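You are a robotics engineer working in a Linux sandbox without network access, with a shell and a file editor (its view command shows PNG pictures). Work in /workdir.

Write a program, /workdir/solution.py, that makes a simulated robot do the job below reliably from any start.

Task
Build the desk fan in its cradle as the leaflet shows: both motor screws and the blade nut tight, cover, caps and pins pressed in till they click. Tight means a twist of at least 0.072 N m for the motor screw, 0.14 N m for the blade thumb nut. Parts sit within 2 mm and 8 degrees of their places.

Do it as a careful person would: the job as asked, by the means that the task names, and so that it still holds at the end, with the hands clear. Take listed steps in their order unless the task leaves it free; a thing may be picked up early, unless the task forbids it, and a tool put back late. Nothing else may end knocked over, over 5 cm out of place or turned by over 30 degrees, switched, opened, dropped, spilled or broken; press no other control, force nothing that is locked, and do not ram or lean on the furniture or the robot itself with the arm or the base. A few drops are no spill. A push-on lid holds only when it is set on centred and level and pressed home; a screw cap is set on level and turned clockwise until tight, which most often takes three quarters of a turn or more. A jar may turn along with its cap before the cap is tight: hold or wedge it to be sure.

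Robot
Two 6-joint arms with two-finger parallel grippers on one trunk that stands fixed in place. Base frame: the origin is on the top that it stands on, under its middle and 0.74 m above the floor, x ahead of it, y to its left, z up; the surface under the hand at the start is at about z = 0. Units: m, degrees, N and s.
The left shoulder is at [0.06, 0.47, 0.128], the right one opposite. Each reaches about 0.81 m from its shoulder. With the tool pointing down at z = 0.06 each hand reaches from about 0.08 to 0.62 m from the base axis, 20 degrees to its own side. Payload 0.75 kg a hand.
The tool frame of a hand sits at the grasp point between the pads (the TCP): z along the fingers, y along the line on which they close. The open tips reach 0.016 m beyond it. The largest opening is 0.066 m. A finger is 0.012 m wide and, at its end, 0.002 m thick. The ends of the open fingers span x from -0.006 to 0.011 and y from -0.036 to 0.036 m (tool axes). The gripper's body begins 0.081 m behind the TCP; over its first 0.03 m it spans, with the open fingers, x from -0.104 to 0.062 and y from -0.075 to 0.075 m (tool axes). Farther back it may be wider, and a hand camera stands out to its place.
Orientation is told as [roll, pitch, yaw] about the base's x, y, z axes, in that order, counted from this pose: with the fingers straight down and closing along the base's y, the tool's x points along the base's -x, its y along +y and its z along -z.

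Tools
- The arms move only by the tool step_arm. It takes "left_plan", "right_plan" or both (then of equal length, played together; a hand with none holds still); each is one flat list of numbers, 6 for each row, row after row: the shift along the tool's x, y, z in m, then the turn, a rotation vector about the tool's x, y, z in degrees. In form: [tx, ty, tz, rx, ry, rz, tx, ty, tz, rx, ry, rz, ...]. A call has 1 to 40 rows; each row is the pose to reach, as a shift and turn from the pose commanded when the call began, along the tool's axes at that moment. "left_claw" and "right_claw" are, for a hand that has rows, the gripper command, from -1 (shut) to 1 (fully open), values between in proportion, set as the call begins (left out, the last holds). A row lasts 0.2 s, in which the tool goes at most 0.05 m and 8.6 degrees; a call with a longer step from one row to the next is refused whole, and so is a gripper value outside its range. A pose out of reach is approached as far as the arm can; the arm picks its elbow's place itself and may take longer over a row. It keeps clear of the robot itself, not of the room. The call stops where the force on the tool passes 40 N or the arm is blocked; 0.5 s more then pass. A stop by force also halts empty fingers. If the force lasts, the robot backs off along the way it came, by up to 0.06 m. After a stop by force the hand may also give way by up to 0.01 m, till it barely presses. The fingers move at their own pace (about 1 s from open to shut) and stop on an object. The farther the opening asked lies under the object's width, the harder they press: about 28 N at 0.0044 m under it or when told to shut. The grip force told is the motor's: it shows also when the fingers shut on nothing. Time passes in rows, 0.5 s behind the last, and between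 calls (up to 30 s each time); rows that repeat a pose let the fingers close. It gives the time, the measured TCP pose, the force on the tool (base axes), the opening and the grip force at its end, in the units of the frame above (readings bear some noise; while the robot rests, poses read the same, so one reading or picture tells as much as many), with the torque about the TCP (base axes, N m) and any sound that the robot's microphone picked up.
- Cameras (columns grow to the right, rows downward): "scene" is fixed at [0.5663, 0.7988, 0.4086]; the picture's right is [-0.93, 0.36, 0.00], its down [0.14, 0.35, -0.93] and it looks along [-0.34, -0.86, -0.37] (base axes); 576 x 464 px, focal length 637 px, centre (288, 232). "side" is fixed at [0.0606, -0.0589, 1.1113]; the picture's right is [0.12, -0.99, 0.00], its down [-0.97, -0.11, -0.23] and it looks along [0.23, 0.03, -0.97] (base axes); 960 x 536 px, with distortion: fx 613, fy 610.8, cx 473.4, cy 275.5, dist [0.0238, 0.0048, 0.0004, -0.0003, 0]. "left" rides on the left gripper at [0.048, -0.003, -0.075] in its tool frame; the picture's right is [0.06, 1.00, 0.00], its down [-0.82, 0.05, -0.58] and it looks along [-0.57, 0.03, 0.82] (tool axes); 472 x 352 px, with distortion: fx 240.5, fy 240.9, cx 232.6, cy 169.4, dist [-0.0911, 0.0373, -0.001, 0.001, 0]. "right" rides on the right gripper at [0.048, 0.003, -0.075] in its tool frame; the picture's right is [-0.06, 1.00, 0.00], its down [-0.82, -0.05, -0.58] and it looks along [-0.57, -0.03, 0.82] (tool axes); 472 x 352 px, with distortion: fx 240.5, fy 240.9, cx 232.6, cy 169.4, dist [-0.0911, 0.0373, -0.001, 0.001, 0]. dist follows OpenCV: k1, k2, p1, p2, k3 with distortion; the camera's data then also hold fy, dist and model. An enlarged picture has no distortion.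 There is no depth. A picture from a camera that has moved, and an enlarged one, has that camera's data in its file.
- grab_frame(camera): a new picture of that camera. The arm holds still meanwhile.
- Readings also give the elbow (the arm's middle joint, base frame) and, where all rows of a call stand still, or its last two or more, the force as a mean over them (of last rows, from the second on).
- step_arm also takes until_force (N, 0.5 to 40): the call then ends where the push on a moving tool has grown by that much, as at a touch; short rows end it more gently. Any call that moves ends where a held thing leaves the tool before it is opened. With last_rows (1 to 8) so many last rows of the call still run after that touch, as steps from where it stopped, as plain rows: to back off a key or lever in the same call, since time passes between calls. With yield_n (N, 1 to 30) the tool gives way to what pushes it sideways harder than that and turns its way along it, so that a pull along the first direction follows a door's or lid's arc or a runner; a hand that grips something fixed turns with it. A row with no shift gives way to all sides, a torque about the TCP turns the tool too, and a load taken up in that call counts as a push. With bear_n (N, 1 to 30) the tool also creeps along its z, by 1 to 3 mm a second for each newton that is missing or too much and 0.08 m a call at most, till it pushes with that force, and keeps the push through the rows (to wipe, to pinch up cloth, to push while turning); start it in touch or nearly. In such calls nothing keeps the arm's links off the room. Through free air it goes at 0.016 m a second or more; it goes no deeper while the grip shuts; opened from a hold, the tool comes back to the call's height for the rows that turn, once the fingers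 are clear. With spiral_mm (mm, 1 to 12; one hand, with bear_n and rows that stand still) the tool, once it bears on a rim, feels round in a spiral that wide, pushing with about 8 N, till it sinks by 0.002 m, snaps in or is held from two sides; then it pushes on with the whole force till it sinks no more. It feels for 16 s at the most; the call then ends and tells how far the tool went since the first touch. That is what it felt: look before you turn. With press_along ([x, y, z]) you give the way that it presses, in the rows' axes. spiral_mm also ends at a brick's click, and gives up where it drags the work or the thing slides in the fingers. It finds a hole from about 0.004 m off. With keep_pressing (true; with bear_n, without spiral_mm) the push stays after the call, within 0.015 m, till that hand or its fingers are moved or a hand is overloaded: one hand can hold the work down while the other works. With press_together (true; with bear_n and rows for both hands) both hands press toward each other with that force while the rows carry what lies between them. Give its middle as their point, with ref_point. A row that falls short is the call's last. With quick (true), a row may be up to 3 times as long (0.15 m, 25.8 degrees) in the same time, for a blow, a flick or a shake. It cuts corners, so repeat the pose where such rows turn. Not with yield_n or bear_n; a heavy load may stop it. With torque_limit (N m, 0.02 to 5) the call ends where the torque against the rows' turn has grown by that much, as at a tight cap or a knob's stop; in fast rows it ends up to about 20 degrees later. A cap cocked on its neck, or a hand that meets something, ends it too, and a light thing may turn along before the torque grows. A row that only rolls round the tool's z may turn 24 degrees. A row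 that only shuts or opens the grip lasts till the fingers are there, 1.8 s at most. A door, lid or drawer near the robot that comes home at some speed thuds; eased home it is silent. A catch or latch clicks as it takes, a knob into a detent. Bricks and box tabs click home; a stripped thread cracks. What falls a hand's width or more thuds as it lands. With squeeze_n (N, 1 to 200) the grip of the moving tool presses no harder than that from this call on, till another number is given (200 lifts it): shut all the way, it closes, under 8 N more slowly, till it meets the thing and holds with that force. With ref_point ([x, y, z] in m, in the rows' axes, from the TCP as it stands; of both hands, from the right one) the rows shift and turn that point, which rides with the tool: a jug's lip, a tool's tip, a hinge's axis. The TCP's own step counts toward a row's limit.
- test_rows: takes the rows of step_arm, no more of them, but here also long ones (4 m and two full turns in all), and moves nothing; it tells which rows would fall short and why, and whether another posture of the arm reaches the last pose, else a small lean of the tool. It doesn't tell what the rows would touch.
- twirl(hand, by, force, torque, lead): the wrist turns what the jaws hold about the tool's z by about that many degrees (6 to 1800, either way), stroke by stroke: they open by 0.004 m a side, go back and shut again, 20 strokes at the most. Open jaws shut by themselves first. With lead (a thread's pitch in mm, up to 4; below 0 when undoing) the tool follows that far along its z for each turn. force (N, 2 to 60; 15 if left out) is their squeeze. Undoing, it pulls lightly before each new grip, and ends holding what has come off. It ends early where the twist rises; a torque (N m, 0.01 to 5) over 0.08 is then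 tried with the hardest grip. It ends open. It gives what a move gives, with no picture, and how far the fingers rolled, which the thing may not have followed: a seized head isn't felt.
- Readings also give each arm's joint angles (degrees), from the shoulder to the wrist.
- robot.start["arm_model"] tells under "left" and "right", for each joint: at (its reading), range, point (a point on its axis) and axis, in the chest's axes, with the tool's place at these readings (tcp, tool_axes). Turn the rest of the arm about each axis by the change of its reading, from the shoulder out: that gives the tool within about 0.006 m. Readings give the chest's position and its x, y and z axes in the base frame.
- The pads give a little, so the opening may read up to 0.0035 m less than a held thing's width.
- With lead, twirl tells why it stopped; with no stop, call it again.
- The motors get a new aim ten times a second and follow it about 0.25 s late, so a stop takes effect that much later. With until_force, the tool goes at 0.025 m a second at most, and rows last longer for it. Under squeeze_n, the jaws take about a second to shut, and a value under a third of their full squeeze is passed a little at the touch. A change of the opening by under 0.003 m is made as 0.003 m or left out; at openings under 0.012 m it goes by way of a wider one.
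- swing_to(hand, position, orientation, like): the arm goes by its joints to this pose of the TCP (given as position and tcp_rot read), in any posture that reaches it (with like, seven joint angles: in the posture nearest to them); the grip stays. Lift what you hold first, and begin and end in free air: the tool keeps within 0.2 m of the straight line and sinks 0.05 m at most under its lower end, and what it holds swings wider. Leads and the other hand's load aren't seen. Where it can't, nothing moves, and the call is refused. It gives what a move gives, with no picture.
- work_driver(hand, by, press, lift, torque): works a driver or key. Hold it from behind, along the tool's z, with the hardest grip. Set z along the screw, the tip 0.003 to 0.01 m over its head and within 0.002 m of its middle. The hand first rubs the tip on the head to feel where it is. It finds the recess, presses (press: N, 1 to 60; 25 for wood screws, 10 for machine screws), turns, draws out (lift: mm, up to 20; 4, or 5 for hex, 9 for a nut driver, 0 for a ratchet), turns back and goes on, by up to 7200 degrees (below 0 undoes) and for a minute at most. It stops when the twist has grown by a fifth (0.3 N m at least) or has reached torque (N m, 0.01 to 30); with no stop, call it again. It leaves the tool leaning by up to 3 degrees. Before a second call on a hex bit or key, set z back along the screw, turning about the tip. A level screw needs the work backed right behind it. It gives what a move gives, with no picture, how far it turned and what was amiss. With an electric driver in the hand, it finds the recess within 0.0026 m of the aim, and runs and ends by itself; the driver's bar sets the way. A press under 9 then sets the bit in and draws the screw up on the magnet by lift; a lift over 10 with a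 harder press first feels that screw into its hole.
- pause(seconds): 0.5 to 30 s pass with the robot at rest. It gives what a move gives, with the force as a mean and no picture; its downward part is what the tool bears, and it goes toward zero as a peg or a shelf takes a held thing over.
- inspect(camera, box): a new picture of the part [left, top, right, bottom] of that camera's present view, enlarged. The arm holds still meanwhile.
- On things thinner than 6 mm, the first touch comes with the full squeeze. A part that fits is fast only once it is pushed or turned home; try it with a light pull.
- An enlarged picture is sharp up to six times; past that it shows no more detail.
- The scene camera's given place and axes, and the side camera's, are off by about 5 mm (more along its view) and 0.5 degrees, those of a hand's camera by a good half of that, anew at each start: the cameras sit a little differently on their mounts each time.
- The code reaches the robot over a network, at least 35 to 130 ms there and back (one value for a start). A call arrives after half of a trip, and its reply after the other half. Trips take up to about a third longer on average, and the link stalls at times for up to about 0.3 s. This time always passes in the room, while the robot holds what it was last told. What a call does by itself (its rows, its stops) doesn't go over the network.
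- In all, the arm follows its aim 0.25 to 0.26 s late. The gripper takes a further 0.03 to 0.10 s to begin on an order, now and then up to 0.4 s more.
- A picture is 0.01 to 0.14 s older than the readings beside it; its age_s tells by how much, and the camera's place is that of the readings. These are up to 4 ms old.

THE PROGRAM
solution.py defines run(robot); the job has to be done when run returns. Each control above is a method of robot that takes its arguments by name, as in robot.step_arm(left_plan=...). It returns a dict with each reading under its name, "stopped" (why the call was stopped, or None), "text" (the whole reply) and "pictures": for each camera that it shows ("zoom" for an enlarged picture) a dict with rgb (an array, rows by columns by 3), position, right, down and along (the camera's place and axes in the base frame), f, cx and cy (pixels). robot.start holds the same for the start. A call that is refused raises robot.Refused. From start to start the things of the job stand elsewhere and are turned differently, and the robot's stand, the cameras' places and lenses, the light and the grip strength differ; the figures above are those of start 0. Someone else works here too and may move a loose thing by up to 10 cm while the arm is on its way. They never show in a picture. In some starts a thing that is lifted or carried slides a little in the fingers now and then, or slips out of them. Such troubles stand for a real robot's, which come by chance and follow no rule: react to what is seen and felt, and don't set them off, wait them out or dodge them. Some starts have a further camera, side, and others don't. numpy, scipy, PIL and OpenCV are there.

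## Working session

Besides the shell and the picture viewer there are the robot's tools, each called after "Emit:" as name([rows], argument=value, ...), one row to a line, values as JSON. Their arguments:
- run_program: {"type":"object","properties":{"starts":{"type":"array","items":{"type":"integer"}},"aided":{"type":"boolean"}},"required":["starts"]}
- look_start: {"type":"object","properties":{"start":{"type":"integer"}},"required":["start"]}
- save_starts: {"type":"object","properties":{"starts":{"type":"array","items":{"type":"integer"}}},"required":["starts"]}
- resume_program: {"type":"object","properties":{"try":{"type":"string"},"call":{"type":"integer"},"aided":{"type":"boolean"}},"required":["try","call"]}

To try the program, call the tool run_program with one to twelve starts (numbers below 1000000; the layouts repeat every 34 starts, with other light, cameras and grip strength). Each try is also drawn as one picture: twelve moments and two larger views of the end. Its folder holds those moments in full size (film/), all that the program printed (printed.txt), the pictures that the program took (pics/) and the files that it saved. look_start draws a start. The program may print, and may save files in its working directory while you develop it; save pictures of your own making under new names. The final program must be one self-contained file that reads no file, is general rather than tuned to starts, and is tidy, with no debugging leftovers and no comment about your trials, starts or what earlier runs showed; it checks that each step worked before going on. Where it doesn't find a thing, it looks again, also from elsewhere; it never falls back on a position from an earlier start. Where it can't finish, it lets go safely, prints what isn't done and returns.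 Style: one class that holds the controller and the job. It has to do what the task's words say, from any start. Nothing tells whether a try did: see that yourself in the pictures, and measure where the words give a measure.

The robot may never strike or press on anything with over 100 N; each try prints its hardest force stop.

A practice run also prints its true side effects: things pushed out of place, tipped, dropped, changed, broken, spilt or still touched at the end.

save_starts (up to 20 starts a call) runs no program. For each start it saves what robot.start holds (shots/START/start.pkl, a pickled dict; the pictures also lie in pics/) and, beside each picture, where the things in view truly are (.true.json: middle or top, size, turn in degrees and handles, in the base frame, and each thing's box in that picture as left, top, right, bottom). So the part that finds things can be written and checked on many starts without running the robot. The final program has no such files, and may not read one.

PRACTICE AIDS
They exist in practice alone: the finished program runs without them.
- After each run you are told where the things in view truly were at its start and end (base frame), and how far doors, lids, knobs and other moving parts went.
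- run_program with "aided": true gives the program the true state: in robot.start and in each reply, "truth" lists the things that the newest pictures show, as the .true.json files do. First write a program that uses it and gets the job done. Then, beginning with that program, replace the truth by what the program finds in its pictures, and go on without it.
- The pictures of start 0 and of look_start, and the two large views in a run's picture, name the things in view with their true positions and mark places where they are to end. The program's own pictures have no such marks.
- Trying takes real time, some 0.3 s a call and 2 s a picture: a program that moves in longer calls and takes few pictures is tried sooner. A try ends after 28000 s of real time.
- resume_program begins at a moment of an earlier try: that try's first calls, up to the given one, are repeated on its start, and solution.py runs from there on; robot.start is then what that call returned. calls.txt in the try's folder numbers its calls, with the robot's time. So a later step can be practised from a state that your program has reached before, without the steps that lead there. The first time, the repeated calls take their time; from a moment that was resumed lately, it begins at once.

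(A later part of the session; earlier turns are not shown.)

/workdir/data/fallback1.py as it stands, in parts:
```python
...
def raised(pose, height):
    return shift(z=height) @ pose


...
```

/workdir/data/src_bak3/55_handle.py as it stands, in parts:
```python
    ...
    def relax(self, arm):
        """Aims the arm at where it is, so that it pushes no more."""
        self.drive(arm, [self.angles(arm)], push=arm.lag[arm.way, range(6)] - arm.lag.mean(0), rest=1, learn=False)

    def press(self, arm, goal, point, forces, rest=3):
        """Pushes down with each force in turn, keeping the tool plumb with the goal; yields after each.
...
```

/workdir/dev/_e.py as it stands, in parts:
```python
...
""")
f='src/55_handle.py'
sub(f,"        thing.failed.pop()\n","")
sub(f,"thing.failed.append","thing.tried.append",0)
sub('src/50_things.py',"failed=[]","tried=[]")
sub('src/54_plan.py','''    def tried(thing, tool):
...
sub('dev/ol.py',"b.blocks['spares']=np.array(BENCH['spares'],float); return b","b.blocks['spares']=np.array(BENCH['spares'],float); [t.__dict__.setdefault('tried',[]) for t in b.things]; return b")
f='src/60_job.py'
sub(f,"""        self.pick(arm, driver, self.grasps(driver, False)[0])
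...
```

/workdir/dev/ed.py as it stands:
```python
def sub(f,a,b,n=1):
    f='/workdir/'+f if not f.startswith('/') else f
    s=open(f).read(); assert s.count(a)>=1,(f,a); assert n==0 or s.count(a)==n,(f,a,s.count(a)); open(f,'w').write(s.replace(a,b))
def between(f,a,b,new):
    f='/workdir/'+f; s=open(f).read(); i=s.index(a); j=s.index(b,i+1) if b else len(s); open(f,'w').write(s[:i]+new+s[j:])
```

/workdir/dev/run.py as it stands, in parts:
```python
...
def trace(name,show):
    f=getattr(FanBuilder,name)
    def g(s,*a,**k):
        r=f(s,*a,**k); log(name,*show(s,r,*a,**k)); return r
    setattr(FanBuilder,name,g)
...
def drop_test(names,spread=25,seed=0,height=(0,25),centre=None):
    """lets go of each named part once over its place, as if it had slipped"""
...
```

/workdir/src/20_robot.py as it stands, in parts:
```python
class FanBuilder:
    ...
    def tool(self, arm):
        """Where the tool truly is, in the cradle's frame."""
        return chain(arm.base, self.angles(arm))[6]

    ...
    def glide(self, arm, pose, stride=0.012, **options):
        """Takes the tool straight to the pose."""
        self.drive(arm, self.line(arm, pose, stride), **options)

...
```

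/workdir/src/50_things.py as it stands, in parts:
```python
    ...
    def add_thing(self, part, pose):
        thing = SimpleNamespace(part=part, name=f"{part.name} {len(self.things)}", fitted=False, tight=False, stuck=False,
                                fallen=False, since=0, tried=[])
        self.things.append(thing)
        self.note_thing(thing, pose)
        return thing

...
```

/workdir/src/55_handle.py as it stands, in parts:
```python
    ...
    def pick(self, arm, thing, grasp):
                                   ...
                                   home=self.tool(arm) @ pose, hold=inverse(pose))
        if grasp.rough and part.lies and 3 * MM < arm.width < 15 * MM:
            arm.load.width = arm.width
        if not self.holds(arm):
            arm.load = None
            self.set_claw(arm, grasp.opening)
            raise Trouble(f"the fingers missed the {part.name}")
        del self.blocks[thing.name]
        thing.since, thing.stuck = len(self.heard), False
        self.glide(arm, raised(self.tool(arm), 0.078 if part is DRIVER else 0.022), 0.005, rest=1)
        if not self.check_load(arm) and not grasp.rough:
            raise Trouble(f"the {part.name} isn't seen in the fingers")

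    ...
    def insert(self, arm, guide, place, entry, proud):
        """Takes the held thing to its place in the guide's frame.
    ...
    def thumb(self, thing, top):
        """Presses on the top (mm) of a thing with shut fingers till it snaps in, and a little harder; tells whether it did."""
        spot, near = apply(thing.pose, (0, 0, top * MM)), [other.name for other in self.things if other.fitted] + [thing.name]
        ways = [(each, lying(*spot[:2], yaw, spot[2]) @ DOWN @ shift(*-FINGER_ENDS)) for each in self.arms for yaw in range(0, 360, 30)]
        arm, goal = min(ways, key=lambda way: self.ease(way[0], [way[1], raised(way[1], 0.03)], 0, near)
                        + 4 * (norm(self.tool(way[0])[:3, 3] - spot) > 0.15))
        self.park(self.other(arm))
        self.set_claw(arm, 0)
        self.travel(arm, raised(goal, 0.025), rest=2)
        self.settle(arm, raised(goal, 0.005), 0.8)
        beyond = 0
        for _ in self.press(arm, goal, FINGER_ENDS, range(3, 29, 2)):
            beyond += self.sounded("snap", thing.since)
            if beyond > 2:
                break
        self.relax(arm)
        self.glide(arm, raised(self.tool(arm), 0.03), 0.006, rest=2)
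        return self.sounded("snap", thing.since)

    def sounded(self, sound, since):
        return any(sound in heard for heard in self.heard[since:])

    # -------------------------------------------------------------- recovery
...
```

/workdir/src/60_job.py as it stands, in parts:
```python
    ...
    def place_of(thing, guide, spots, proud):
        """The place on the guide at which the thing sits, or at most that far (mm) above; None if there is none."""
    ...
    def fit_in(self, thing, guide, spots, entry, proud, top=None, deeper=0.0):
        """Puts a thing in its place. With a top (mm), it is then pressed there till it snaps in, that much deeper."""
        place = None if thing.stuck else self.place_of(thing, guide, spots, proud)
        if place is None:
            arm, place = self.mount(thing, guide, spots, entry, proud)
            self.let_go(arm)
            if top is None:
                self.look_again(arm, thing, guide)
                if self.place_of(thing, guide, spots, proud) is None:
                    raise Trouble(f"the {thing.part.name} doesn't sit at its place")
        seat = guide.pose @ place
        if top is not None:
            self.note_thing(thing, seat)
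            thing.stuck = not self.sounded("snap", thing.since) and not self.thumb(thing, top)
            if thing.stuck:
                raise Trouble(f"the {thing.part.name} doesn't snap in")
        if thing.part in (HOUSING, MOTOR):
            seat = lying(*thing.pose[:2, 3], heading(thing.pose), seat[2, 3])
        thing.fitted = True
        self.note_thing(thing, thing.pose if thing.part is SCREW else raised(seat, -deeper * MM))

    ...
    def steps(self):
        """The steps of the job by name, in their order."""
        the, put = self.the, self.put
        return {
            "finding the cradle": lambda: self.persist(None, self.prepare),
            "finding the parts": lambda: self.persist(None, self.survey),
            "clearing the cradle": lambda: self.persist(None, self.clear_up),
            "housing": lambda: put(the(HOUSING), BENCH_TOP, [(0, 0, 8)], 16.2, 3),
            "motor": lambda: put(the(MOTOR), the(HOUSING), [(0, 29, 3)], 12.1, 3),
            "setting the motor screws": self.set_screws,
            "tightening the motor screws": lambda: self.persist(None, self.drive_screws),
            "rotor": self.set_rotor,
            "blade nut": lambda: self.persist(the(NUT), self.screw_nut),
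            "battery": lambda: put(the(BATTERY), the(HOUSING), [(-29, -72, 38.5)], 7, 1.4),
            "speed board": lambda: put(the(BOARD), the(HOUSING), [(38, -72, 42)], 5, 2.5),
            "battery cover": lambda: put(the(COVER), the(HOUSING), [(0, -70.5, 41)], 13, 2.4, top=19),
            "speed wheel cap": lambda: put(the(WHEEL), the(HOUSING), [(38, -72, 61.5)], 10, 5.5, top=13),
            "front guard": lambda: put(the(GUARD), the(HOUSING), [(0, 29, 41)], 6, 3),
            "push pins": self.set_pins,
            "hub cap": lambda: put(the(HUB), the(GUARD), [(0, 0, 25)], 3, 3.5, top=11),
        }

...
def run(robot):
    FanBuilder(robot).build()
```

```bash
cd /workdir; cat src/42_survey.py src/44_detect.py; cat dev/run.py | sed -n 1,200p
```

```text
    # ---------------------------------------------------------------- survey

    def go_and_see(self, arm, target, distance, floor, slant=(0, 0), scatter=14):
        """Takes the arm to a free posture in which its camera sees the target; tells whether there was one.

        floor: the least height of the tool. scatter: how far (degrees) the slant may stray.
        """
        self.park(self.other(arm))
        best = (np.inf, None)
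        for attempt in range(260):
            if attempt > 90 and best[1] is not None:
                break
            away = self.random.normal(0, scatter * (0.4 + attempt / 130), 2)
            far = distance * self.random.uniform(0.92, 1.08 + attempt / 1000)
            pose = self.eye_pose(arm, target, far, self.random.uniform(-180, 180), away + slant)
            goal = posture(arm.base, pose)
            if goal is None or pose[2, 3] < floor or goal[2] < 30 * DEG:
                continue
            cost = norm(away) / 10 + np.abs(goal - self.angles(arm)).max() * 0.5
            if cost < best[0] and self.room(arm, goal, width=OPEN).min() > 0.022:
                sight = np.linspace(target, (pose @ arm.mount)[:3, 3], 12)[4:]
                if self.gaps(sight).min() > 0.012:
                    best = (cost, goal)
        if best[1] is not None:
            self.travel(arm, best[1], rest=3)
            if arm.width < 0.05:
                self.set_claw(arm, OPEN)
        return best[1] is not None

    def nearer(self, point):
        """Both arms, the one nearer to the point first."""
        return sorted(self.arms, key=lambda arm: norm(arm.base[:2, 3] - point[:2]))

    def panorama(self, arm):
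        """Four enlarged pictures of what lies beyond the fingers, joined into one."""
        tiles = [self.snap(arm, arm.size * corner, arm.size * np.add(corner, 0.35))
                 for corner in itertools.product((0.18, 0.47), (0.02, 0.31))]
        whole, size = SimpleNamespace(**vars(tiles[-1])), np.array(tiles[0].image.shape[1::-1])
        rays = np.array([(np.array([(0, 0), size]) - tile.centre) / tile.f for tile in tiles])
        low, high = np.sort(rays[:, 0], 0)[1], np.sort(rays[:, 1], 0)[-2]
        whole.centre, total = -low * whole.f, 0
        fade = np.outer(*(np.minimum(np.arange(n), np.arange(n)[::-1]) + 0.01 for n in size[::-1])).astype(np.float32)
        for tile in tiles:
            scale = whole.f / tile.f
            layers = np.dstack([tile.image * fade[..., None], fade])
            total = total + cv2.warpAffine(layers, np.c_[np.eye(2) * scale, whole.centre - tile.centre * scale],
                                           ((high - low) * whole.f).astype(int))
        whole.image = np.round(total[..., :3] / np.maximum(total[..., 3:], 1e-6)).astype(np.uint8)
        return whole

    def note_leaflet(self, pictures):
        """Narrows the room kept for the leaflet to where it stands."""
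        guesses = [guess for picture in pictures for guess in self.search(LEAFLET, picture, shift(0.195), 60, range(-12, 13), 4, 2)]
        fits = [self.fit(LEAFLET, pictures, guess, (30, 30, 1, 0.3, 0.3, 5), 8) for guess in guesses]
        best = max(fits, key=lambda fit: fit.count, default=None)
        if best and best.share > 0.7 and best.count > 60:
            self.blocks["leaflet"] = np.array([(*apply(best.pose, (0.1 + 0.006 * i, 0, 0))[:2] / MM, heading(best.pose),
                                                102 - 6 * i, 213, 0, 26 + 20.8 * i) for i in range(13)])

    def sweep(self, spots):
        """Overlapping pictures of the bench round the spots."""
        pictures = []
        for arm in self.arms:
            for x, y in spots:
                if (y > 0) == (arm is self.left) and self.go_and_see(arm, (x, y, 0), 0.29, 0.12):
                    pictures.append(self.panorama(arm))
        return pictures

    # ------------------------------------------------------------- detecting

    @staticmethod
    def grain_of(image):
        """For each pixel how surely a sharp edge runs there, times the cosine and sine of twice its angle."""
        across, down = (cv2.Sobel(image, cv2.CV_32F, *order) / 4 for order in ((1, 0), (0, 1)))
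        energy = (across ** 2 + down ** 2).mean(2) + 1e-6
        ridge = np.maximum(np.sqrt(energy) - cv2.GaussianBlur(np.sqrt(energy), (0, 0), 1.5), 0) ** 2
        sure = ridge / (ridge + 0.8 * np.median(energy) + 0.1 + 0.01 * energy) / energy
        return np.dstack([(across ** 2 - down ** 2).mean(2) * sure, 2 * (across * down).mean(2) * sure])

    def on_level(self, picture, z, columns):
        """A grid of the picture's pixels, and where their rays meet a level."""
        (height, width), camera = picture.image.shape[:2], inverse(picture.view)
        pixels = np.dstack(np.meshgrid(np.linspace(0, width, columns), np.linspace(0, height, columns * 3 // 4))).reshape(-1, 2)
        rays = np.c_[(pixels - picture.centre) / picture.f, np.ones(len(pixels))] @ camera[:3, :3].T
        return pixels, camera[:3, 3] + rays * ((z - camera[2, 3]) / np.minimum(rays[:, 2], -0.3))[:, None]

    def difference(self, before, after):
        """How surely each pixel of a picture differs from an earlier one from the same place."""
        size, near = after.image.shape[1::-1], np.ones((5, 5), np.uint8)
        pixels, points = self.on_level(after, 0.03, 96)
        warp = cv2.findHomography(self.project(before, points)[0], pixels)[0]
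        old = cv2.warpPerspective(before.image, warp, size, borderMode=cv2.BORDER_REPLICATE)
        old, new = (np.log(cv2.GaussianBlur(np.float32(image), (0, 0), 0.8) + 25) for image in (old, after.image))
        gain = np.median(new - old)
        old += cv2.GaussianBlur(np.clip(new - old, gain - 0.25, gain + 0.25), (0, 0), 12)
        apart = np.max([np.maximum(a - cv2.dilate(b, near), cv2.erode(b, near) - a) for a, b in ((old, new), (new, old))], (0, 3))
        hidden = np.pad(self.behind_fingers(after, points).reshape(72, 96)[1:-1, 1:-1], 1, constant_values=True)
        hidden = cv2.resize(cv2.dilate(hidden.astype(np.uint8), near[:3, :3]), size)
        return np.where(hidden, 0.04, np.clip((apart - 0.02) / 0.05, 0, 1)).astype(np.float32)

    def chart(self, pictures, z, cell):
        """The pictures' edges as seen from straight above on a level, each place from its best picture."""
        origin = np.array([AREA[0][0], AREA[1][0], z]) * MM
        size, flags = (np.ptp(AREA, axis=1) / cell).astype(int), cv2.INTER_LINEAR | cv2.WARP_INVERSE_MAP
        chart, best = np.zeros((*size[::-1], 2), np.float32), np.zeros(size[::-1], np.float32)
        for picture in pictures:
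            (height, width), camera = picture.image.shape[:2], inverse(picture.view)
            pixels, points = self.on_level(picture, origin[2], 48)
            free = np.pad(~self.behind_fingers(picture, points).reshape(36, 48)[1:-1, 1:-1], 1).astype(np.uint8)
            inward = np.clip(cv2.distanceTransform(free, cv2.DIST_L2, 3) - 1, 0, 9)
            worth = (inward * unit(points - camera[:3, 3])[:, 2].reshape(36, 48) ** 4).astype(np.float32)
            cells = (points - origin)[:, :2] / (cell * MM)
            low, high = np.clip([cells.min(0), cells.max(0)], 0, size).astype(int)
            if (high - low).min() > 20:
                warp = cv2.findHomography(cells[free.ravel() > 0] - low, pixels[free.ravel() > 0])[0]
                fine = max(int(round(cell * MM * picture.f / camera[2, 3] * 0.7)), 1)
                finer = np.array([[1, 0, (1 - fine) / 2], [0, 1, (1 - fine) / 2], [0, 0, fine]])
                level = cv2.warpPerspective(np.float32(picture.image), warp @ finer, (high - low) * fine, flags=flags,
                                            borderMode=cv2.BORDER_REPLICATE)
                edges = cv2.resize(self.grain_of(level), high - low, interpolation=cv2.INTER_AREA) * fine
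                worth = cv2.warpPerspective(cv2.resize(worth, (width, height)), warp, high - low, flags=flags)
                box = np.s_[low[1]:high[1], low[0]:high[0]]
                better = worth > best[box]
                chart[box][better], best[box][better] = edges[better], worth[better]
        return chart, origin

    def spot(self, part, rest, pictures, count, floor=0):
        """The poses on a floor of that height (mm) at which the part's edges match the pictures best.

        rest: its pose at the bench's origin.
        """
        fold = 1 if 30 < tilt(rest) < 150 else part.fold
        above = SimpleNamespace(view=inverse(shift(z=2) @ DOWN), f=2000, centre=np.array([500, 500]), hands=[],
                                image=np.empty((1000, 1000, 0)))
        points, tangents, _ = self.edges(part.model, rest, above)
        points, tangents = apply(rest, points) / MM, tangents @ rest[:3, :3].T
        near = np.abs(points[:, 2] - part.level) < 6.5
        points, angles = points[near, :2], np.arctan2(tangents[near, 1], tangents[near, 0])
        reach = norm(points).max()
        cell = 0.8 if reach < 22 else 1.5
        chart, origin = self.chart(pictures, floor + part.level, cell)
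        half = int(reach / cell) + 2
        yaws = np.linspace(0, 360 / fold, int(2 * np.pi * reach / fold / (2.4 * cell)), endpoint=False) if fold else [0]
        best, turns = np.full(chart.shape[:2], -np.inf, np.float32), np.zeros(chart.shape[:2])
        chart = cv2.copyMakeBorder(cv2.GaussianBlur(chart, (0, 0), 1.0), half, half, half, half, cv2.BORDER_CONSTANT)
        for yaw in yaws:
            at = np.round(points @ turn(z=yaw)[:2, :2].T / cell).astype(int) + half
            twice = 2 * (angles + yaw * DEG)
            template = np.zeros((2 * half + 1, 2 * half + 1, 2), np.float32)
            np.add.at(template, (at[:, 1], at[:, 0]), -np.c_[np.cos(twice), np.sin(twice)])
            score = cv2.matchTemplate(chart, template, cv2.TM_CCORR) / len(points)
            turns[score > best], best = yaw, np.maximum(best, score)
        return [spot @ rest for spot in self.peaks(best, turns, origin, cell, count, floor)]

    def spot_lying(self, part, pictures, count, floor):
        """The poses at which a part may lie flat: where both its ends and both sides of its head and its shank show."""
        cell, rest, pad = 0.8, lie(part, *part.lies[0]), 40
        chart, origin = self.chart(pictures, floor + part.level, cell)
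        chart, middle = np.pad(chart, ((pad, pad), (pad, pad), (0, 0))), part.model.middle[2]
        sides = [np.linspace((a[2] - middle, side * r), (b[2] - middle, side * r), int(norm(b - a) / (1.6 * MM)) + 3)[1:-1]
                 for a, b, r, _, _ in part.model.tubes[:2] for side in (1, -1)]
        ends = []
        for z, inward in ((part.model.points[:, 2].min(), MM), (part.model.points[:, 2].max(), -MM)):
            r = 0.7 * norm(part.model.points[part.model.points[:, 2] == z, :2]).max()
            ends.append(np.linspace((z + inward - middle, -r), (z + inward - middle, r), 4))
        height, width = np.subtract(chart.shape[:2], 2 * pad)
        best, turns = np.zeros((height, width), np.float32), np.zeros((height, width))
        for yaw in range(0, 360, 10):
            across, score = chart @ np.float32([np.cos(2 * yaw * DEG), np.sin(2 * yaw * DEG)]), 1
            along, across = (cv2.GaussianBlur(np.clip(way * across, 0, 0.3), (0, 0), 0.9) for way in (-1, 1))
            for edges, strokes in ((along, sides), (cv2.dilate(across, np.ones((5, 5), np.uint8)), ends)):
                for stroke in strokes:
                    cells = np.round(stroke @ turn(z=yaw)[:2, :2].T / (cell * MM)).astype(int) + pad
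                    score = score * (sum(edges[y:y + height, x:x + width] for x, y in cells) / len(cells) + 0.005)
            turns[score > best], best = yaw, np.maximum(best, score)
        return [spot @ rest for spot in self.peaks(best ** (1 / 6), turns, origin, cell, count, floor)]

    def peaks(self, score, turns, origin, cell, count, floor):
        """The places and turns of the highest scores on a chart, leaving out those inside tall things or in the air."""
        rows, columns = np.nonzero((score >= cv2.dilate(score, np.ones((15, 15), np.uint8))) & (score > 0.01))
        spots = np.c_[origin[:2] + np.c_[columns, rows] * cell * MM, np.full(len(rows), floor * MM)]
        free = (self.gaps(spots + (0, 0, 12.5 * MM)) > 0) & ((self.gaps(spots) < 9 * MM) | (floor == 0))
        order = np.argsort(-score[rows, columns] * free)[:min(count, free.sum())]
        return [lying(*spots[i, :2], turns[rows[i], columns[i]], floor * MM) for i in order]

    def views_of(self, point, pictures, least=8 * MM):
        """The pictures that show the point with that much room round it, the best first."""
        rooms = []
        for picture in pictures:
            pixel, depth = self.project(picture, point)
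            room = np.r_[pixel, picture.image.shape[1::-1] - pixel].min() * depth / picture.f
            if room > least and depth > 0.05:
                rooms.append((room - 0.1 * self.behind_fingers(picture, point + RING).mean(), picture))
        return [picture for _, picture in sorted(rooms, key=lambda item: -item[0])]

    def detect(self, part, pictures, least=0.42):
        """The pose of the part on the bench that the pictures bear out best, or None."""
        best, others = (least, None), np.vstack([self.blocks[thing.name] for thing in self.things if thing.name in self.blocks])
        poses = [pose for pose in self.spot(part, shift(), pictures, 30) if self.gaps(pose[:3, 3], blocks=others) > 0]
        for rank, pose in enumerate(poses):
            views = self.views_of(apply(pose, part.model.middle), pictures, 0.02 - part.radius)[:4]
            for guess in [pose, pose @ turn(z=180)][:1 + (part.fold == 1)] if views else ():
                fits = []
                for picture in views:
                    fits.append(self.fit(part.model, [picture], guess, self.slack(part, 8, 1, 0.3, 8), 4))
                    if fits[0].share < 0.3:
                        break
                merit = sum(fit.count for fit in fits) / (sum(fit.shown for fit in fits) + 12) - 0.08 * (rank > 0)
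                if merit > best[0]:
                    best = (merit, max(fits, key=lambda fit: fit.count).pose)
        return best[1]

    def floors(self, spots, radius):
        """The heights (mm) of what may bear a part that near to the spots, the widest first."""
        side = np.arange(-radius, radius, radius / 9)
        grid = np.array([(x + a, y + b, 0) for x, y in spots for a in side for b in side if np.hypot(a, b) < radius])
        tops = {0, *(top for blocks in self.blocks.values() for top in np.round(blocks[:, 6]) if top < 80)}
        bare = {top: (np.abs(np.minimum(self.gaps(grid + (0, 0, (top + 2) * MM)) / MM, top + 2) - 2) < 0.6).sum() for top in tops}
        floors = []
        for top in sorted(tops, key=bare.get, reverse=True):
            if bare[top] > 3 and all(abs(top - floor) > 9 for floor in floors):
                floors.append(top)
        return floors or [0]

    def suspects(self, part, pictures, floor):
        """The places on a floor where a part may be, the likeliest first."""
        if not part.lies:
            poses = self.spot(part, shift(), pictures, 1 if floor else 2, floor)
            poses = poses if floor else [self.detect(part, pictures), *poses]
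            return [apply(pose, part.model.middle) for pose in poses if pose is not None]
        axis, (height, lean) = np.linspace((0, 0, 0.1), (0, 0, 1.9), 6) * part.model.middle, part.lies[-1]
        poses = [pose for pose in self.spot_lying(part, pictures, 30, floor)
                 if self.gaps(apply(pose, axis) * (1, 1, 0) + (0, 0, (floor + 12.5) * MM)).min() > -MM]
        poses = poses[:2 if floor else len(pictures) // 2 + 5]
        if lean == 180:
            poses += self.spot(part, lie(part, height, lean), pictures, 1 if floor else len(pictures) // 4 + 2, floor)
        return [apply(pose, part.model.middle) for pose in poses]
"""development runner: builds the program from src/, logs, checkpoints"""
import sys,os,glob,pickle,traceback,time
sys.path.insert(0,'/workdir/dev')
SRC=''.join(open(f).read() for f in sorted(glob.glob('/workdir/src/*.py')))
open('fan_built.py','w').write(SRC) if os.getcwd().startswith('/workdir/runs') else None
import linecache; linecache.cache['fan']=(len(SRC),None,SRC.splitlines(True),'fan')
exec(compile(SRC,'fan','exec'),globals())
np.set_printoptions(precision=2,suppress=True,linewidth=160)
RUN=os.path.basename(os.getcwd()); START=int(RUN.split('start')[-1].split('_')[0]) if 'start' in RUN else None
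LOG=open('log.txt','w',buffering=1) if START is not None else sys.stdout
T0=time.time()
class Spy:
    def __init__(s,robot): s.r=robot; s.n=0; s.start=robot.start; s.Refused=robot.Refused; s.clock=robot.start.get('clock',0); s.truth=robot.start.get('truth')
    def __getattr__(s,k):
        f=getattr(s.r,k)
        def g(**a):
            out=f(**a); s.n+=1; s.clock=out.get('clock',s.clock)
            if out.get('truth') is not None: s.truth=out['truth']
            if out.get('stopped'): log('STOPPED',k,out['stopped'])
            for l in out.get('text','').split('\n'):
                if 'sound' in l or 'heard' in l or 'short' in l: log('TEXT',l)
            return out
        return g
SPY=None
def log(*a): print(f'[{SPY.n if SPY else 0} {SPY.clock if SPY else 0:.0f}s {time.time()-T0:.0f}r]',*a,file=LOG)
def checkpoint(b,name):
    b.note(b.robot.pause(seconds=.5))
    d={k:v for k,v in b.__dict__.items() if k!='robot'}
    pickle.dump((SPY.n,d),open(f'/workdir/ck/{START}_{name}.pkl','wb')); log('CHECKPOINT',name,SPY.n); print('ck',name,RUN,SPY.n)
def begin(robot,name=None):
    global SPY
    SPY=Spy(robot)
    if name is None: return FanBuilder(SPY)
    b=FanBuilder.__new__(FanBuilder); SPY.n,d=pickle.load(open(f'/workdir/ck/{START}_{name}.pkl','rb')); b.__dict__.update(d); b.robot=SPY; b.note(robot.start); return b
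def guarded(fn):
    def run(robot):
        try: fn(robot)
        except Exception:
            t=traceback.format_exc(); log(t); print('\n'.join(l for l in t.split('\n') if not set(l)<=set(' ^~'))[-700:])
    return run
# ---- parts survive pickling by name; pictures and fits are recorded
PARTS={v.name:v for v in list(globals().values()) if isinstance(v,SimpleNamespace) and hasattr(v,'closings')}
MODELS={**{n:p.model for n,p in PARTS.items()},'cradle':CRADLE,'whirl':WHIRL}
class Pk(pickle.Pickler):
    def persistent_id(s,o):
        if isinstance(o,SimpleNamespace):
            if hasattr(o,'closings'): return ('p',o.name)
            if hasattr(o,'relief'): return ('m',next(n for n,m in MODELS.items() if m is o))
class Un(pickle.Unpickler):
    def persistent_load(s,k): return PARTS.get(k[1]) if k[0]=='p' else MODELS.get(k[1])
def dump(o,f):
    with open(f,'wb') as h: Pk(h).dump(o)
def load(f): return Un(open(f,'rb')).load()
def checkpoint(b,name):
    b.note(b.robot.pause(seconds=.5))
    dump((SPY.n,{k:v for k,v in b.__dict__.items() if k!='robot'}),f'/workdir/ck/{START}_{name}.pkl'); log('CHECKPOINT',name,SPY.n); print('ck',name,RUN,SPY.n)
def begin(robot,name=None):
    global SPY
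    SPY=Spy(robot); record()
    if name is None: return FanBuilder(SPY)
    b=FanBuilder.__new__(FanBuilder); SPY.n,d=load(f'/workdir/ck/{START}_{name}.pkl'); b.heard=[]; b.__dict__.update(d); b.scenes={}; [a.__dict__.setdefault('adrift',False) for a in b.arms]; [t.__dict__.update({'tried':[],'stuck':False,'since':0,'fallen':False,**t.__dict__}) for t in b.things]; b.robot=SPY; b.note(robot.start); b.note_stands(); b.blocks['spares']=np.array(BENCH['spares'],float); [b.note_thing(t,t.pose) for t in b.things[:2] if t.pose is not None]; return b
def P6(X): return step_of(X)/UNITS
def mname(m): return next((n for n,x in MODELS.items() if x is m),'?')
RECENT=[]
def flush(keep=0):
    while len(RECENT)>keep:
        p=RECENT.pop(0); q=SimpleNamespace(**p.__dict__); q.image=cv2.imencode('.jpg',np.clip(p.image+.5,0,255).astype(np.uint8),[1,97,cv2.IMWRITE_JPEG_SAMPLING_FACTOR,cv2.IMWRITE_JPEG_SAMPLING_FACTOR_444])[1]; q.slopes=None
        dump(q,f'p/{p.n:04d}.pkl')
def record():
    os.makedirs('p',exist_ok=True); snap,fit=FanBuilder.snap,FanBuilder.fit
    def snap2(s,*a,**k):
        p=snap(s,*a,**k); p.n=SPY.n; p.fits={}; RECENT.append(p); flush(12); return p
    def fit2(s,model,pictures,guess,slack,reach,screens=(),prior=None,**k):
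        r=fit(s,model,pictures,guess,slack,reach,screens,prior,**k); n=mname(model)
        for p in pictures:
            if hasattr(p,'fits') and (n not in p.fits or r.merit>p.fits[n][0].merit): p.fits[n]=(r,list(screens),guess if prior is None else prior)
        return r
    FanBuilder.snap,FanBuilder.fit=snap2,fit2
def trace(name,show):
    f=getattr(FanBuilder,name)
    def g(s,*a,**k):
        r=f(s,*a,**k); log(name,*show(s,r,*a,**k)); return r
    setattr(FanBuilder,name,g)
def lastfit(part):
    r=RECENT[-1].fits.get(part.name); return (f'share {r[0].share:.2f} ex {r[0].exact:.2f} n {r[0].count:.0f} moved',P6(inverse(r[2])@r[0].pose)) if r else ('nofit',)
def guarded(fn):
    def run(robot):
        try: fn(robot)
        except Exception:
            t=traceback.format_exc(); log(t); print('\n'.join(l for l in t.split('\n') if not set(l)<=set(' ^~'))[-700:])
        flush()
    return run
def things_from_truth(b):
    from truths import truth
    K=dict(housing=HOUSING,eared=MOTOR,screw=SCREW,rotor=ROTOR,nut=NUT,pack=BATTERY,board=BOARD,cover=COVER,wheel=WHEEL,guard=GUARD,pin=PIN,hub=HUB); b.things=b.things[:1]
    for t in truth(START)[0]:
        P=next((p for k,p in K.items() if k in t['name'] and 'driver' not in t['name']),None)
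        if P is PIN: b.add_thing(P,lying(*t['w'][:2],t['yaw'],t['w'][2])@turn(y=80)@shift(z=-.016))
        elif P: b.add_thing(P,lying(*t['w'][:2],t['yaw']+180*(P is ROTOR),.021*(P is SCREW)))
TK={'housing':('housing',23.5),'motor':('eared',23),'tipped motor':('eared',23),'motor screw':('motor screw',8.5),'rotor':('rotor',5),'blade nut':('nut',7),'battery':('pack',9),'speed board':('board',14),'battery cover':('cover',9.5),'speed wheel cap':('wheel',6.5),'front guard':('guard',14),'push pin':('pin',16),'hub cap':('hub',5.5)}
def err(part,pose):
    if not SPY.truth or part.name not in TK: return ()
    k,z=TK[part.name]; m=apply(pose,(0,0,z*MM))/MM; c=[np.array(t[1]) for t in T(k)]
    return ('ERR',np.round(m-min(c,key=lambda c:norm(c-m)),1)) if c else ()
def traces():
    trace('locate',lambda s,r,arm,t,*a,**k:(t.name,r,*lastfit(t.part),*err(t.part,t.pose)))
    trace('check_load',lambda s,r,arm,*a,**k:(arm.load.part.name,'w',arm.width,*lastfit(arm.load.part),*err(arm.load.part,s.tool(arm)@arm.load.pose)))
    trace('settle',lambda s,r,*a,**k:(f'{r:.2f}',))
    LIKE=[]; lk=FanBuilder.likeness
    def lk2(s,*a):
        r=lk(s,*a); LIKE.append(r[0]); return r
    FanBuilder.likeness=lk2
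    def like():
        m=max(LIKE,default=0); LIKE.clear(); return f'like {m:.2f}'
    trace('examine',lambda s,r,p,m,*a,**k:(np.round(np.array(m)/MM),np.round(a[0]),a[1:],like(),'->',None) if r is None else (np.round(np.array(m)/MM),np.round(a[0]),a[1:],like(),'->',r.part.name,s.middle(r)/MM,f'tilt {tilt(r.pose):.0f} yaw {heading(r.pose):.0f}',*err(r.part,r.pose)))
    trace('changes',lambda s,r,t:(t.name,np.round(np.array(r)/MM).tolist()))
    enter('shove',lambda s,t,w:(t.name,))
    trace('plan_shove',lambda s,w,t:(None,) if w is None else (round(w.cost,1),w.arm.name,w.opening,apply(w.start,FINGER_ENDS)/MM,apply(w.end,FINGER_ENDS)/MM,f'lean {180-tilt(w.start):.0f}'))
    enter('stand_up',lambda s,t:(t.name,))
    trace('lower',lambda s,r,arm,seat,*a:(f'{r:.1f}','off',P6(inverse(seat)@s.tool(arm)@arm.load.pose),'xy',((s.tool(arm)@arm.load.pose)[:2,3]-seat[:2,3])/MM))
    J=open('joints.txt','w',buffering=1); drive=FanBuilder.drive
    def drive2(s,arm,path,push=0.0,rest=0,learn=True,**k):
        a=s.angles(arm); drive(s,arm,path,push,rest,learn,**k)
        print(SPY.n,arm.name,sys._getframe(2).f_code.co_name,len(path),int(np.any(push)),*np.round(np.degrees(np.r_[a,path[-1],s.angles(arm),s.told_angles(arm,arm.aim)+arm.zeros]),3),file=J)
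    FanBuilder.drive=drive2
    trace('thumb',lambda s,r,t,*a,**k:(t.name,r))
    trace('detect',lambda s,r,p,*a,**k:(p.name,None if r is None else P6(r)))
    trace('roll',lambda s,r,arm,a,*x,**k:(f'{a:.0f} trail {r:.2f} j6 {np.degrees(arm.read[5]):.1f}',s.reply[arm.name+'_wrist_torque'],arm.width))
    trace('anchor',lambda s,r,arm:(arm.name,arm.adrift,np.degrees(arm.read-s.told_angles(arm,arm.aim)),s.reply[arm.name+'_wrist_torque']))
    trace('tighten',lambda s,r,*a,**k:(r,))
    enter('pick',lambda s,arm,t,g:(t.name,arm.name,'rough' if g.rough else '',f'lean {180-tilt(t.pose@g.pose):.0f} at',P6(t.pose)[:3]))
    enter('insert',lambda s,arm,g,p,*a:(arm.load.part.name,P6(g.pose@p)))
    enter('set_aside',lambda s,t,*a,**k:(t.name,))
    enter('find',lambda s,t,*a,**k:(t.name,))
    enter('recover',lambda s:())
    press=FanBuilder.press
    def press2(s,*a,**k):
        hs=[]
        try:
            for h in press(s,*a,**k): hs.append(round(float(h),1)); yield h
        finally: log('press',hs)
    FanBuilder.press=press2
    init=Trouble.__init__
    def init2(s,*a): log('TROUBLE',*a); init(s,*a)
    Trouble.__init__=init2
def enter(name,show):
    f=getattr(FanBuilder,name)
    def g(s,*a,**k):
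        log('>>',name,*show(s,*a,**k)); return f(s,*a,**k)
    setattr(FanBuilder,name,g)
KEYS='cal survey clear housing motor screws tight rotor nut battery board cover wheel guard pins hub'.split()
class Abort(Exception): pass
def job(robot,after=None,until='hub',limit=2,prep=None):
    b=begin(robot,after); traces(); cks=[]; count=[0]; rec=FanBuilder.recover
    def rec2(s):
        count[0]+=1
        if count[0]>limit: raise Abort()
        return rec(s)
    FanBuilder.recover=rec2
    if prep: prep(b)
    try:
        for key,(name,step) in list(zip(KEYS,b.steps().items()))[KEYS.index(after)+1 if after else 0:KEYS.index(until)+1]:
            log('=====',name); step()
            b.note(b.robot.pause(seconds=.5)); dump((SPY.n,{k:v for k,v in b.__dict__.items() if k not in('robot','scenes')}),f'/workdir/ck/{START}_{key}.pkl')
            log('CHECKPOINT',key,SPY.n); cks.append(f'{key}:{SPY.n}')
            open('/workdir/ck/index.txt','a').write(f'{START} {key} {RUN} {SPY.n}\n')
        if until=='hub':
            for arm in b.arms: b.park(arm)
    except Abort: print('ABORT')
    finally: print(RUN,'last ck',cks[-1:] )
    return b
def tr(k): return [(t['centre'],t['yaw'],t['tilt']) for t in SPY.truth or () if k in t['name']]
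def claw_trace():
    f=FanBuilder.set_claw
    def g(s,arm,width,**k):
        a=s.tool(arm); f(s,arm,width,**k); log('claw',arm.name,f'{width/MM:.1f} -> {arm.width/MM:.1f} F',s.reply[arm.name+'_finger_force'],'ends',apply(a,FINGER_ENDS)/MM,'then',P6(inverse(a)@s.tool(arm))[:3])
    FanBuilder.set_claw=g
def T(k):
    """truth in the cradle frame (mm), as last seen"""
    from truths import truth
    off=truth(START)[1]
    return [(t['name'],np.round((np.array(t['centre'])-off)/MM,1).tolist(),t['yaw'],t['tilt']) for t in SPY.truth or () if k in t['name']]
def peek(b,arm,thing,*keys):
    b.picture(arm,[thing.pose[:3,3]],45); log('PEEK',thing.name,P6(thing.pose),*[T(k) for k in keys])

def drop_test(names,spread=25,seed=0,height=(0,25),centre=None):
    """lets go of each named part once over its place, as if it had slipped"""
    rng=np.random.default_rng(seed+(START or 0)); left=list(names); ins=FanBuilder.insert
    def ins2(s,arm,guide,place,entry,proud):
        load=arm.load
        if load.part.name in left and guide is not BENCH_TOP or load.part is HOUSING and 'housing' in left:
            left.remove(load.part.name)
            for _ in range(50):
                off=rng.normal(0,spread,2)*MM; X=shift(*off,(entry+22+rng.uniform(*height))*MM)@guide.pose@place@turn(z=rng.normal(0,15))@inverse(load.pose)
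                q=posture(arm.base,X)
                if q is not None and s.room(arm,q).min()>.008: break
            s.travel(arm,X,rest=1); s.set_claw(arm,min(arm.width+.012,.066)); s.robot.pause(seconds=1.5); s.picture(arm)
            log('DROPPED',load.part.name,apply(s.tool(arm)@load.pose,load.part.model.middle)/MM,'truth',T(TK[load.part.name][0])); s.set_claw(arm,0)
            raise Trouble('test drop of '+load.part.name)
        return ins(s,arm,guide,place,entry,proud)
```

```bash
cd /workdir/dev; cat > /tmp/e1.py <<'E'
from ed import *
sub('src/55_handle.py','''        """Presses on the top (mm) of a thing with shut fingers till it snaps in, and a little harder; tells whether it did."""
''','''        """Presses on the top (mm) of a thing with shut fingers till it snaps in, and a little harder."""
''')
sub('src/55_handle.py','''        beyond = 0
        for _ in self.press(arm, goal, FINGER_ENDS, range(3, 29, 2)):
            beyond += self.sounded("snap", thing.since)
            if beyond > 2:
                break
        self.relax(arm)
        self.glide(arm, raised(self.tool(arm), 0.03), 0.006, rest=2)
        return self.sounded("snap", thing.since)

    def sounded(self, sound, since):
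        return any(sound in heard for heard in self.heard[since:])
''','''        thing.pressed, beyond = True, 0
        for _ in self.press(arm, goal, FINGER_ENDS, range(3, 29, 2)):
            beyond += self.snapped(thing)
            if beyond > 2:
                break
        self.relax(arm)
        self.glide(arm, raised(self.tool(arm), 0.03), 0.006, rest=2)

    def sounded(self, sound, since):
        return any(sound in heard for heard in self.heard[since:])

    def snapped(self, thing):
        """Whether a snap was heard since the thing was last taken up."""
        return self.sounded("snap", thing.since)
''')
sub('src/55_handle.py','thing.since, thing.stuck = len(self.heard), False','thing.since, thing.pressed = len(self.heard), False')
sub('src/50_things.py','stuck=False','pressed=False')
sub('src/60_job.py','''        place = None if thing.stuck else self.place_of(thing, guide, spots, proud)
''','''        jammed = thing.pressed and not self.snapped(thing)
        place = None if jammed else self.place_of(thing, guide, spots, proud)
''')
sub('src/60_job.py','''            thing.stuck = not self.sounded("snap", thing.since) and not self.thumb(thing, top)
            if thing.stuck:
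''','''            if not self.snapped(thing):
                self.thumb(thing, top)
            if not self.snapped(thing):
''')
sub('src/60_job.py','13, 2.4, top=19','13, 1.9, top=19')
sub('dev/run.py',"'stuck':False","'pressed':False")
sub('dev/run.py',"trace('thumb',lambda s,r,t,*a,**k:(t.name,r))","trace('thumb',lambda s,r,t,*a,**k:(t.name,s.snapped(t)))")
E
python3 /tmp/e1.py 2>&1 || (cp /tmp/e1.py ./e1.py && python3 e1.py; rm e1.py); grep -n "stuck\|pressed" ../src/*.py; sed -n 200,240p run.py; cat ../solution.py
```

```text
Traceback (most recent call last):
  File "/tmp/e1.py", line 1, in <module>
    from ed import *
ModuleNotFoundError: No module named 'ed'
../src/50_things.py:5:        thing = SimpleNamespace(part=part, name=f"{part.name} {len(self.things)}", fitted=False, tight=False, pressed=False,
../src/55_handle.py:37:        thing.since, thing.pressed = len(self.heard), False
../src/55_handle.py:194:        thing.pressed, beyond = True, 0
../src/60_job.py:95:        """Puts a thing in its place. With a top (mm), it is then pressed there till it snaps in, that much deeper."""
../src/60_job.py:96:        jammed = thing.pressed and not self.snapped(thing)
        return ins(s,arm,guide,place,entry,proud)
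    FanBuilder.insert=ins2

import builtins
def print(*a,**k):
    e=sys.exc_info()[1]
    if e is not None and not isinstance(e,(Trouble,Abort)) and 'file' not in k: builtins.print(traceback.format_exc(),file=LOG)
    builtins.print(*a,**k)
import sys; sys.path.insert(0,'/workdir/dev'); from run import *; import run as R
@guarded
def run(robot):
    job(robot,limit=10)
```

```bash
cd /workdir; cat > solution.py <<'E'
import sys; sys.path.insert(0,'/workdir/dev'); from run import *; import run as R
@guarded
def run(robot):
    if R.START%2: drop_test(['housing','motor screw','battery']); job(robot,limit=12,until='battery')
    else: drop_test(['motor','front guard']); job(robot,limit=12,until='guard')
E
```

```text
(no output)
```

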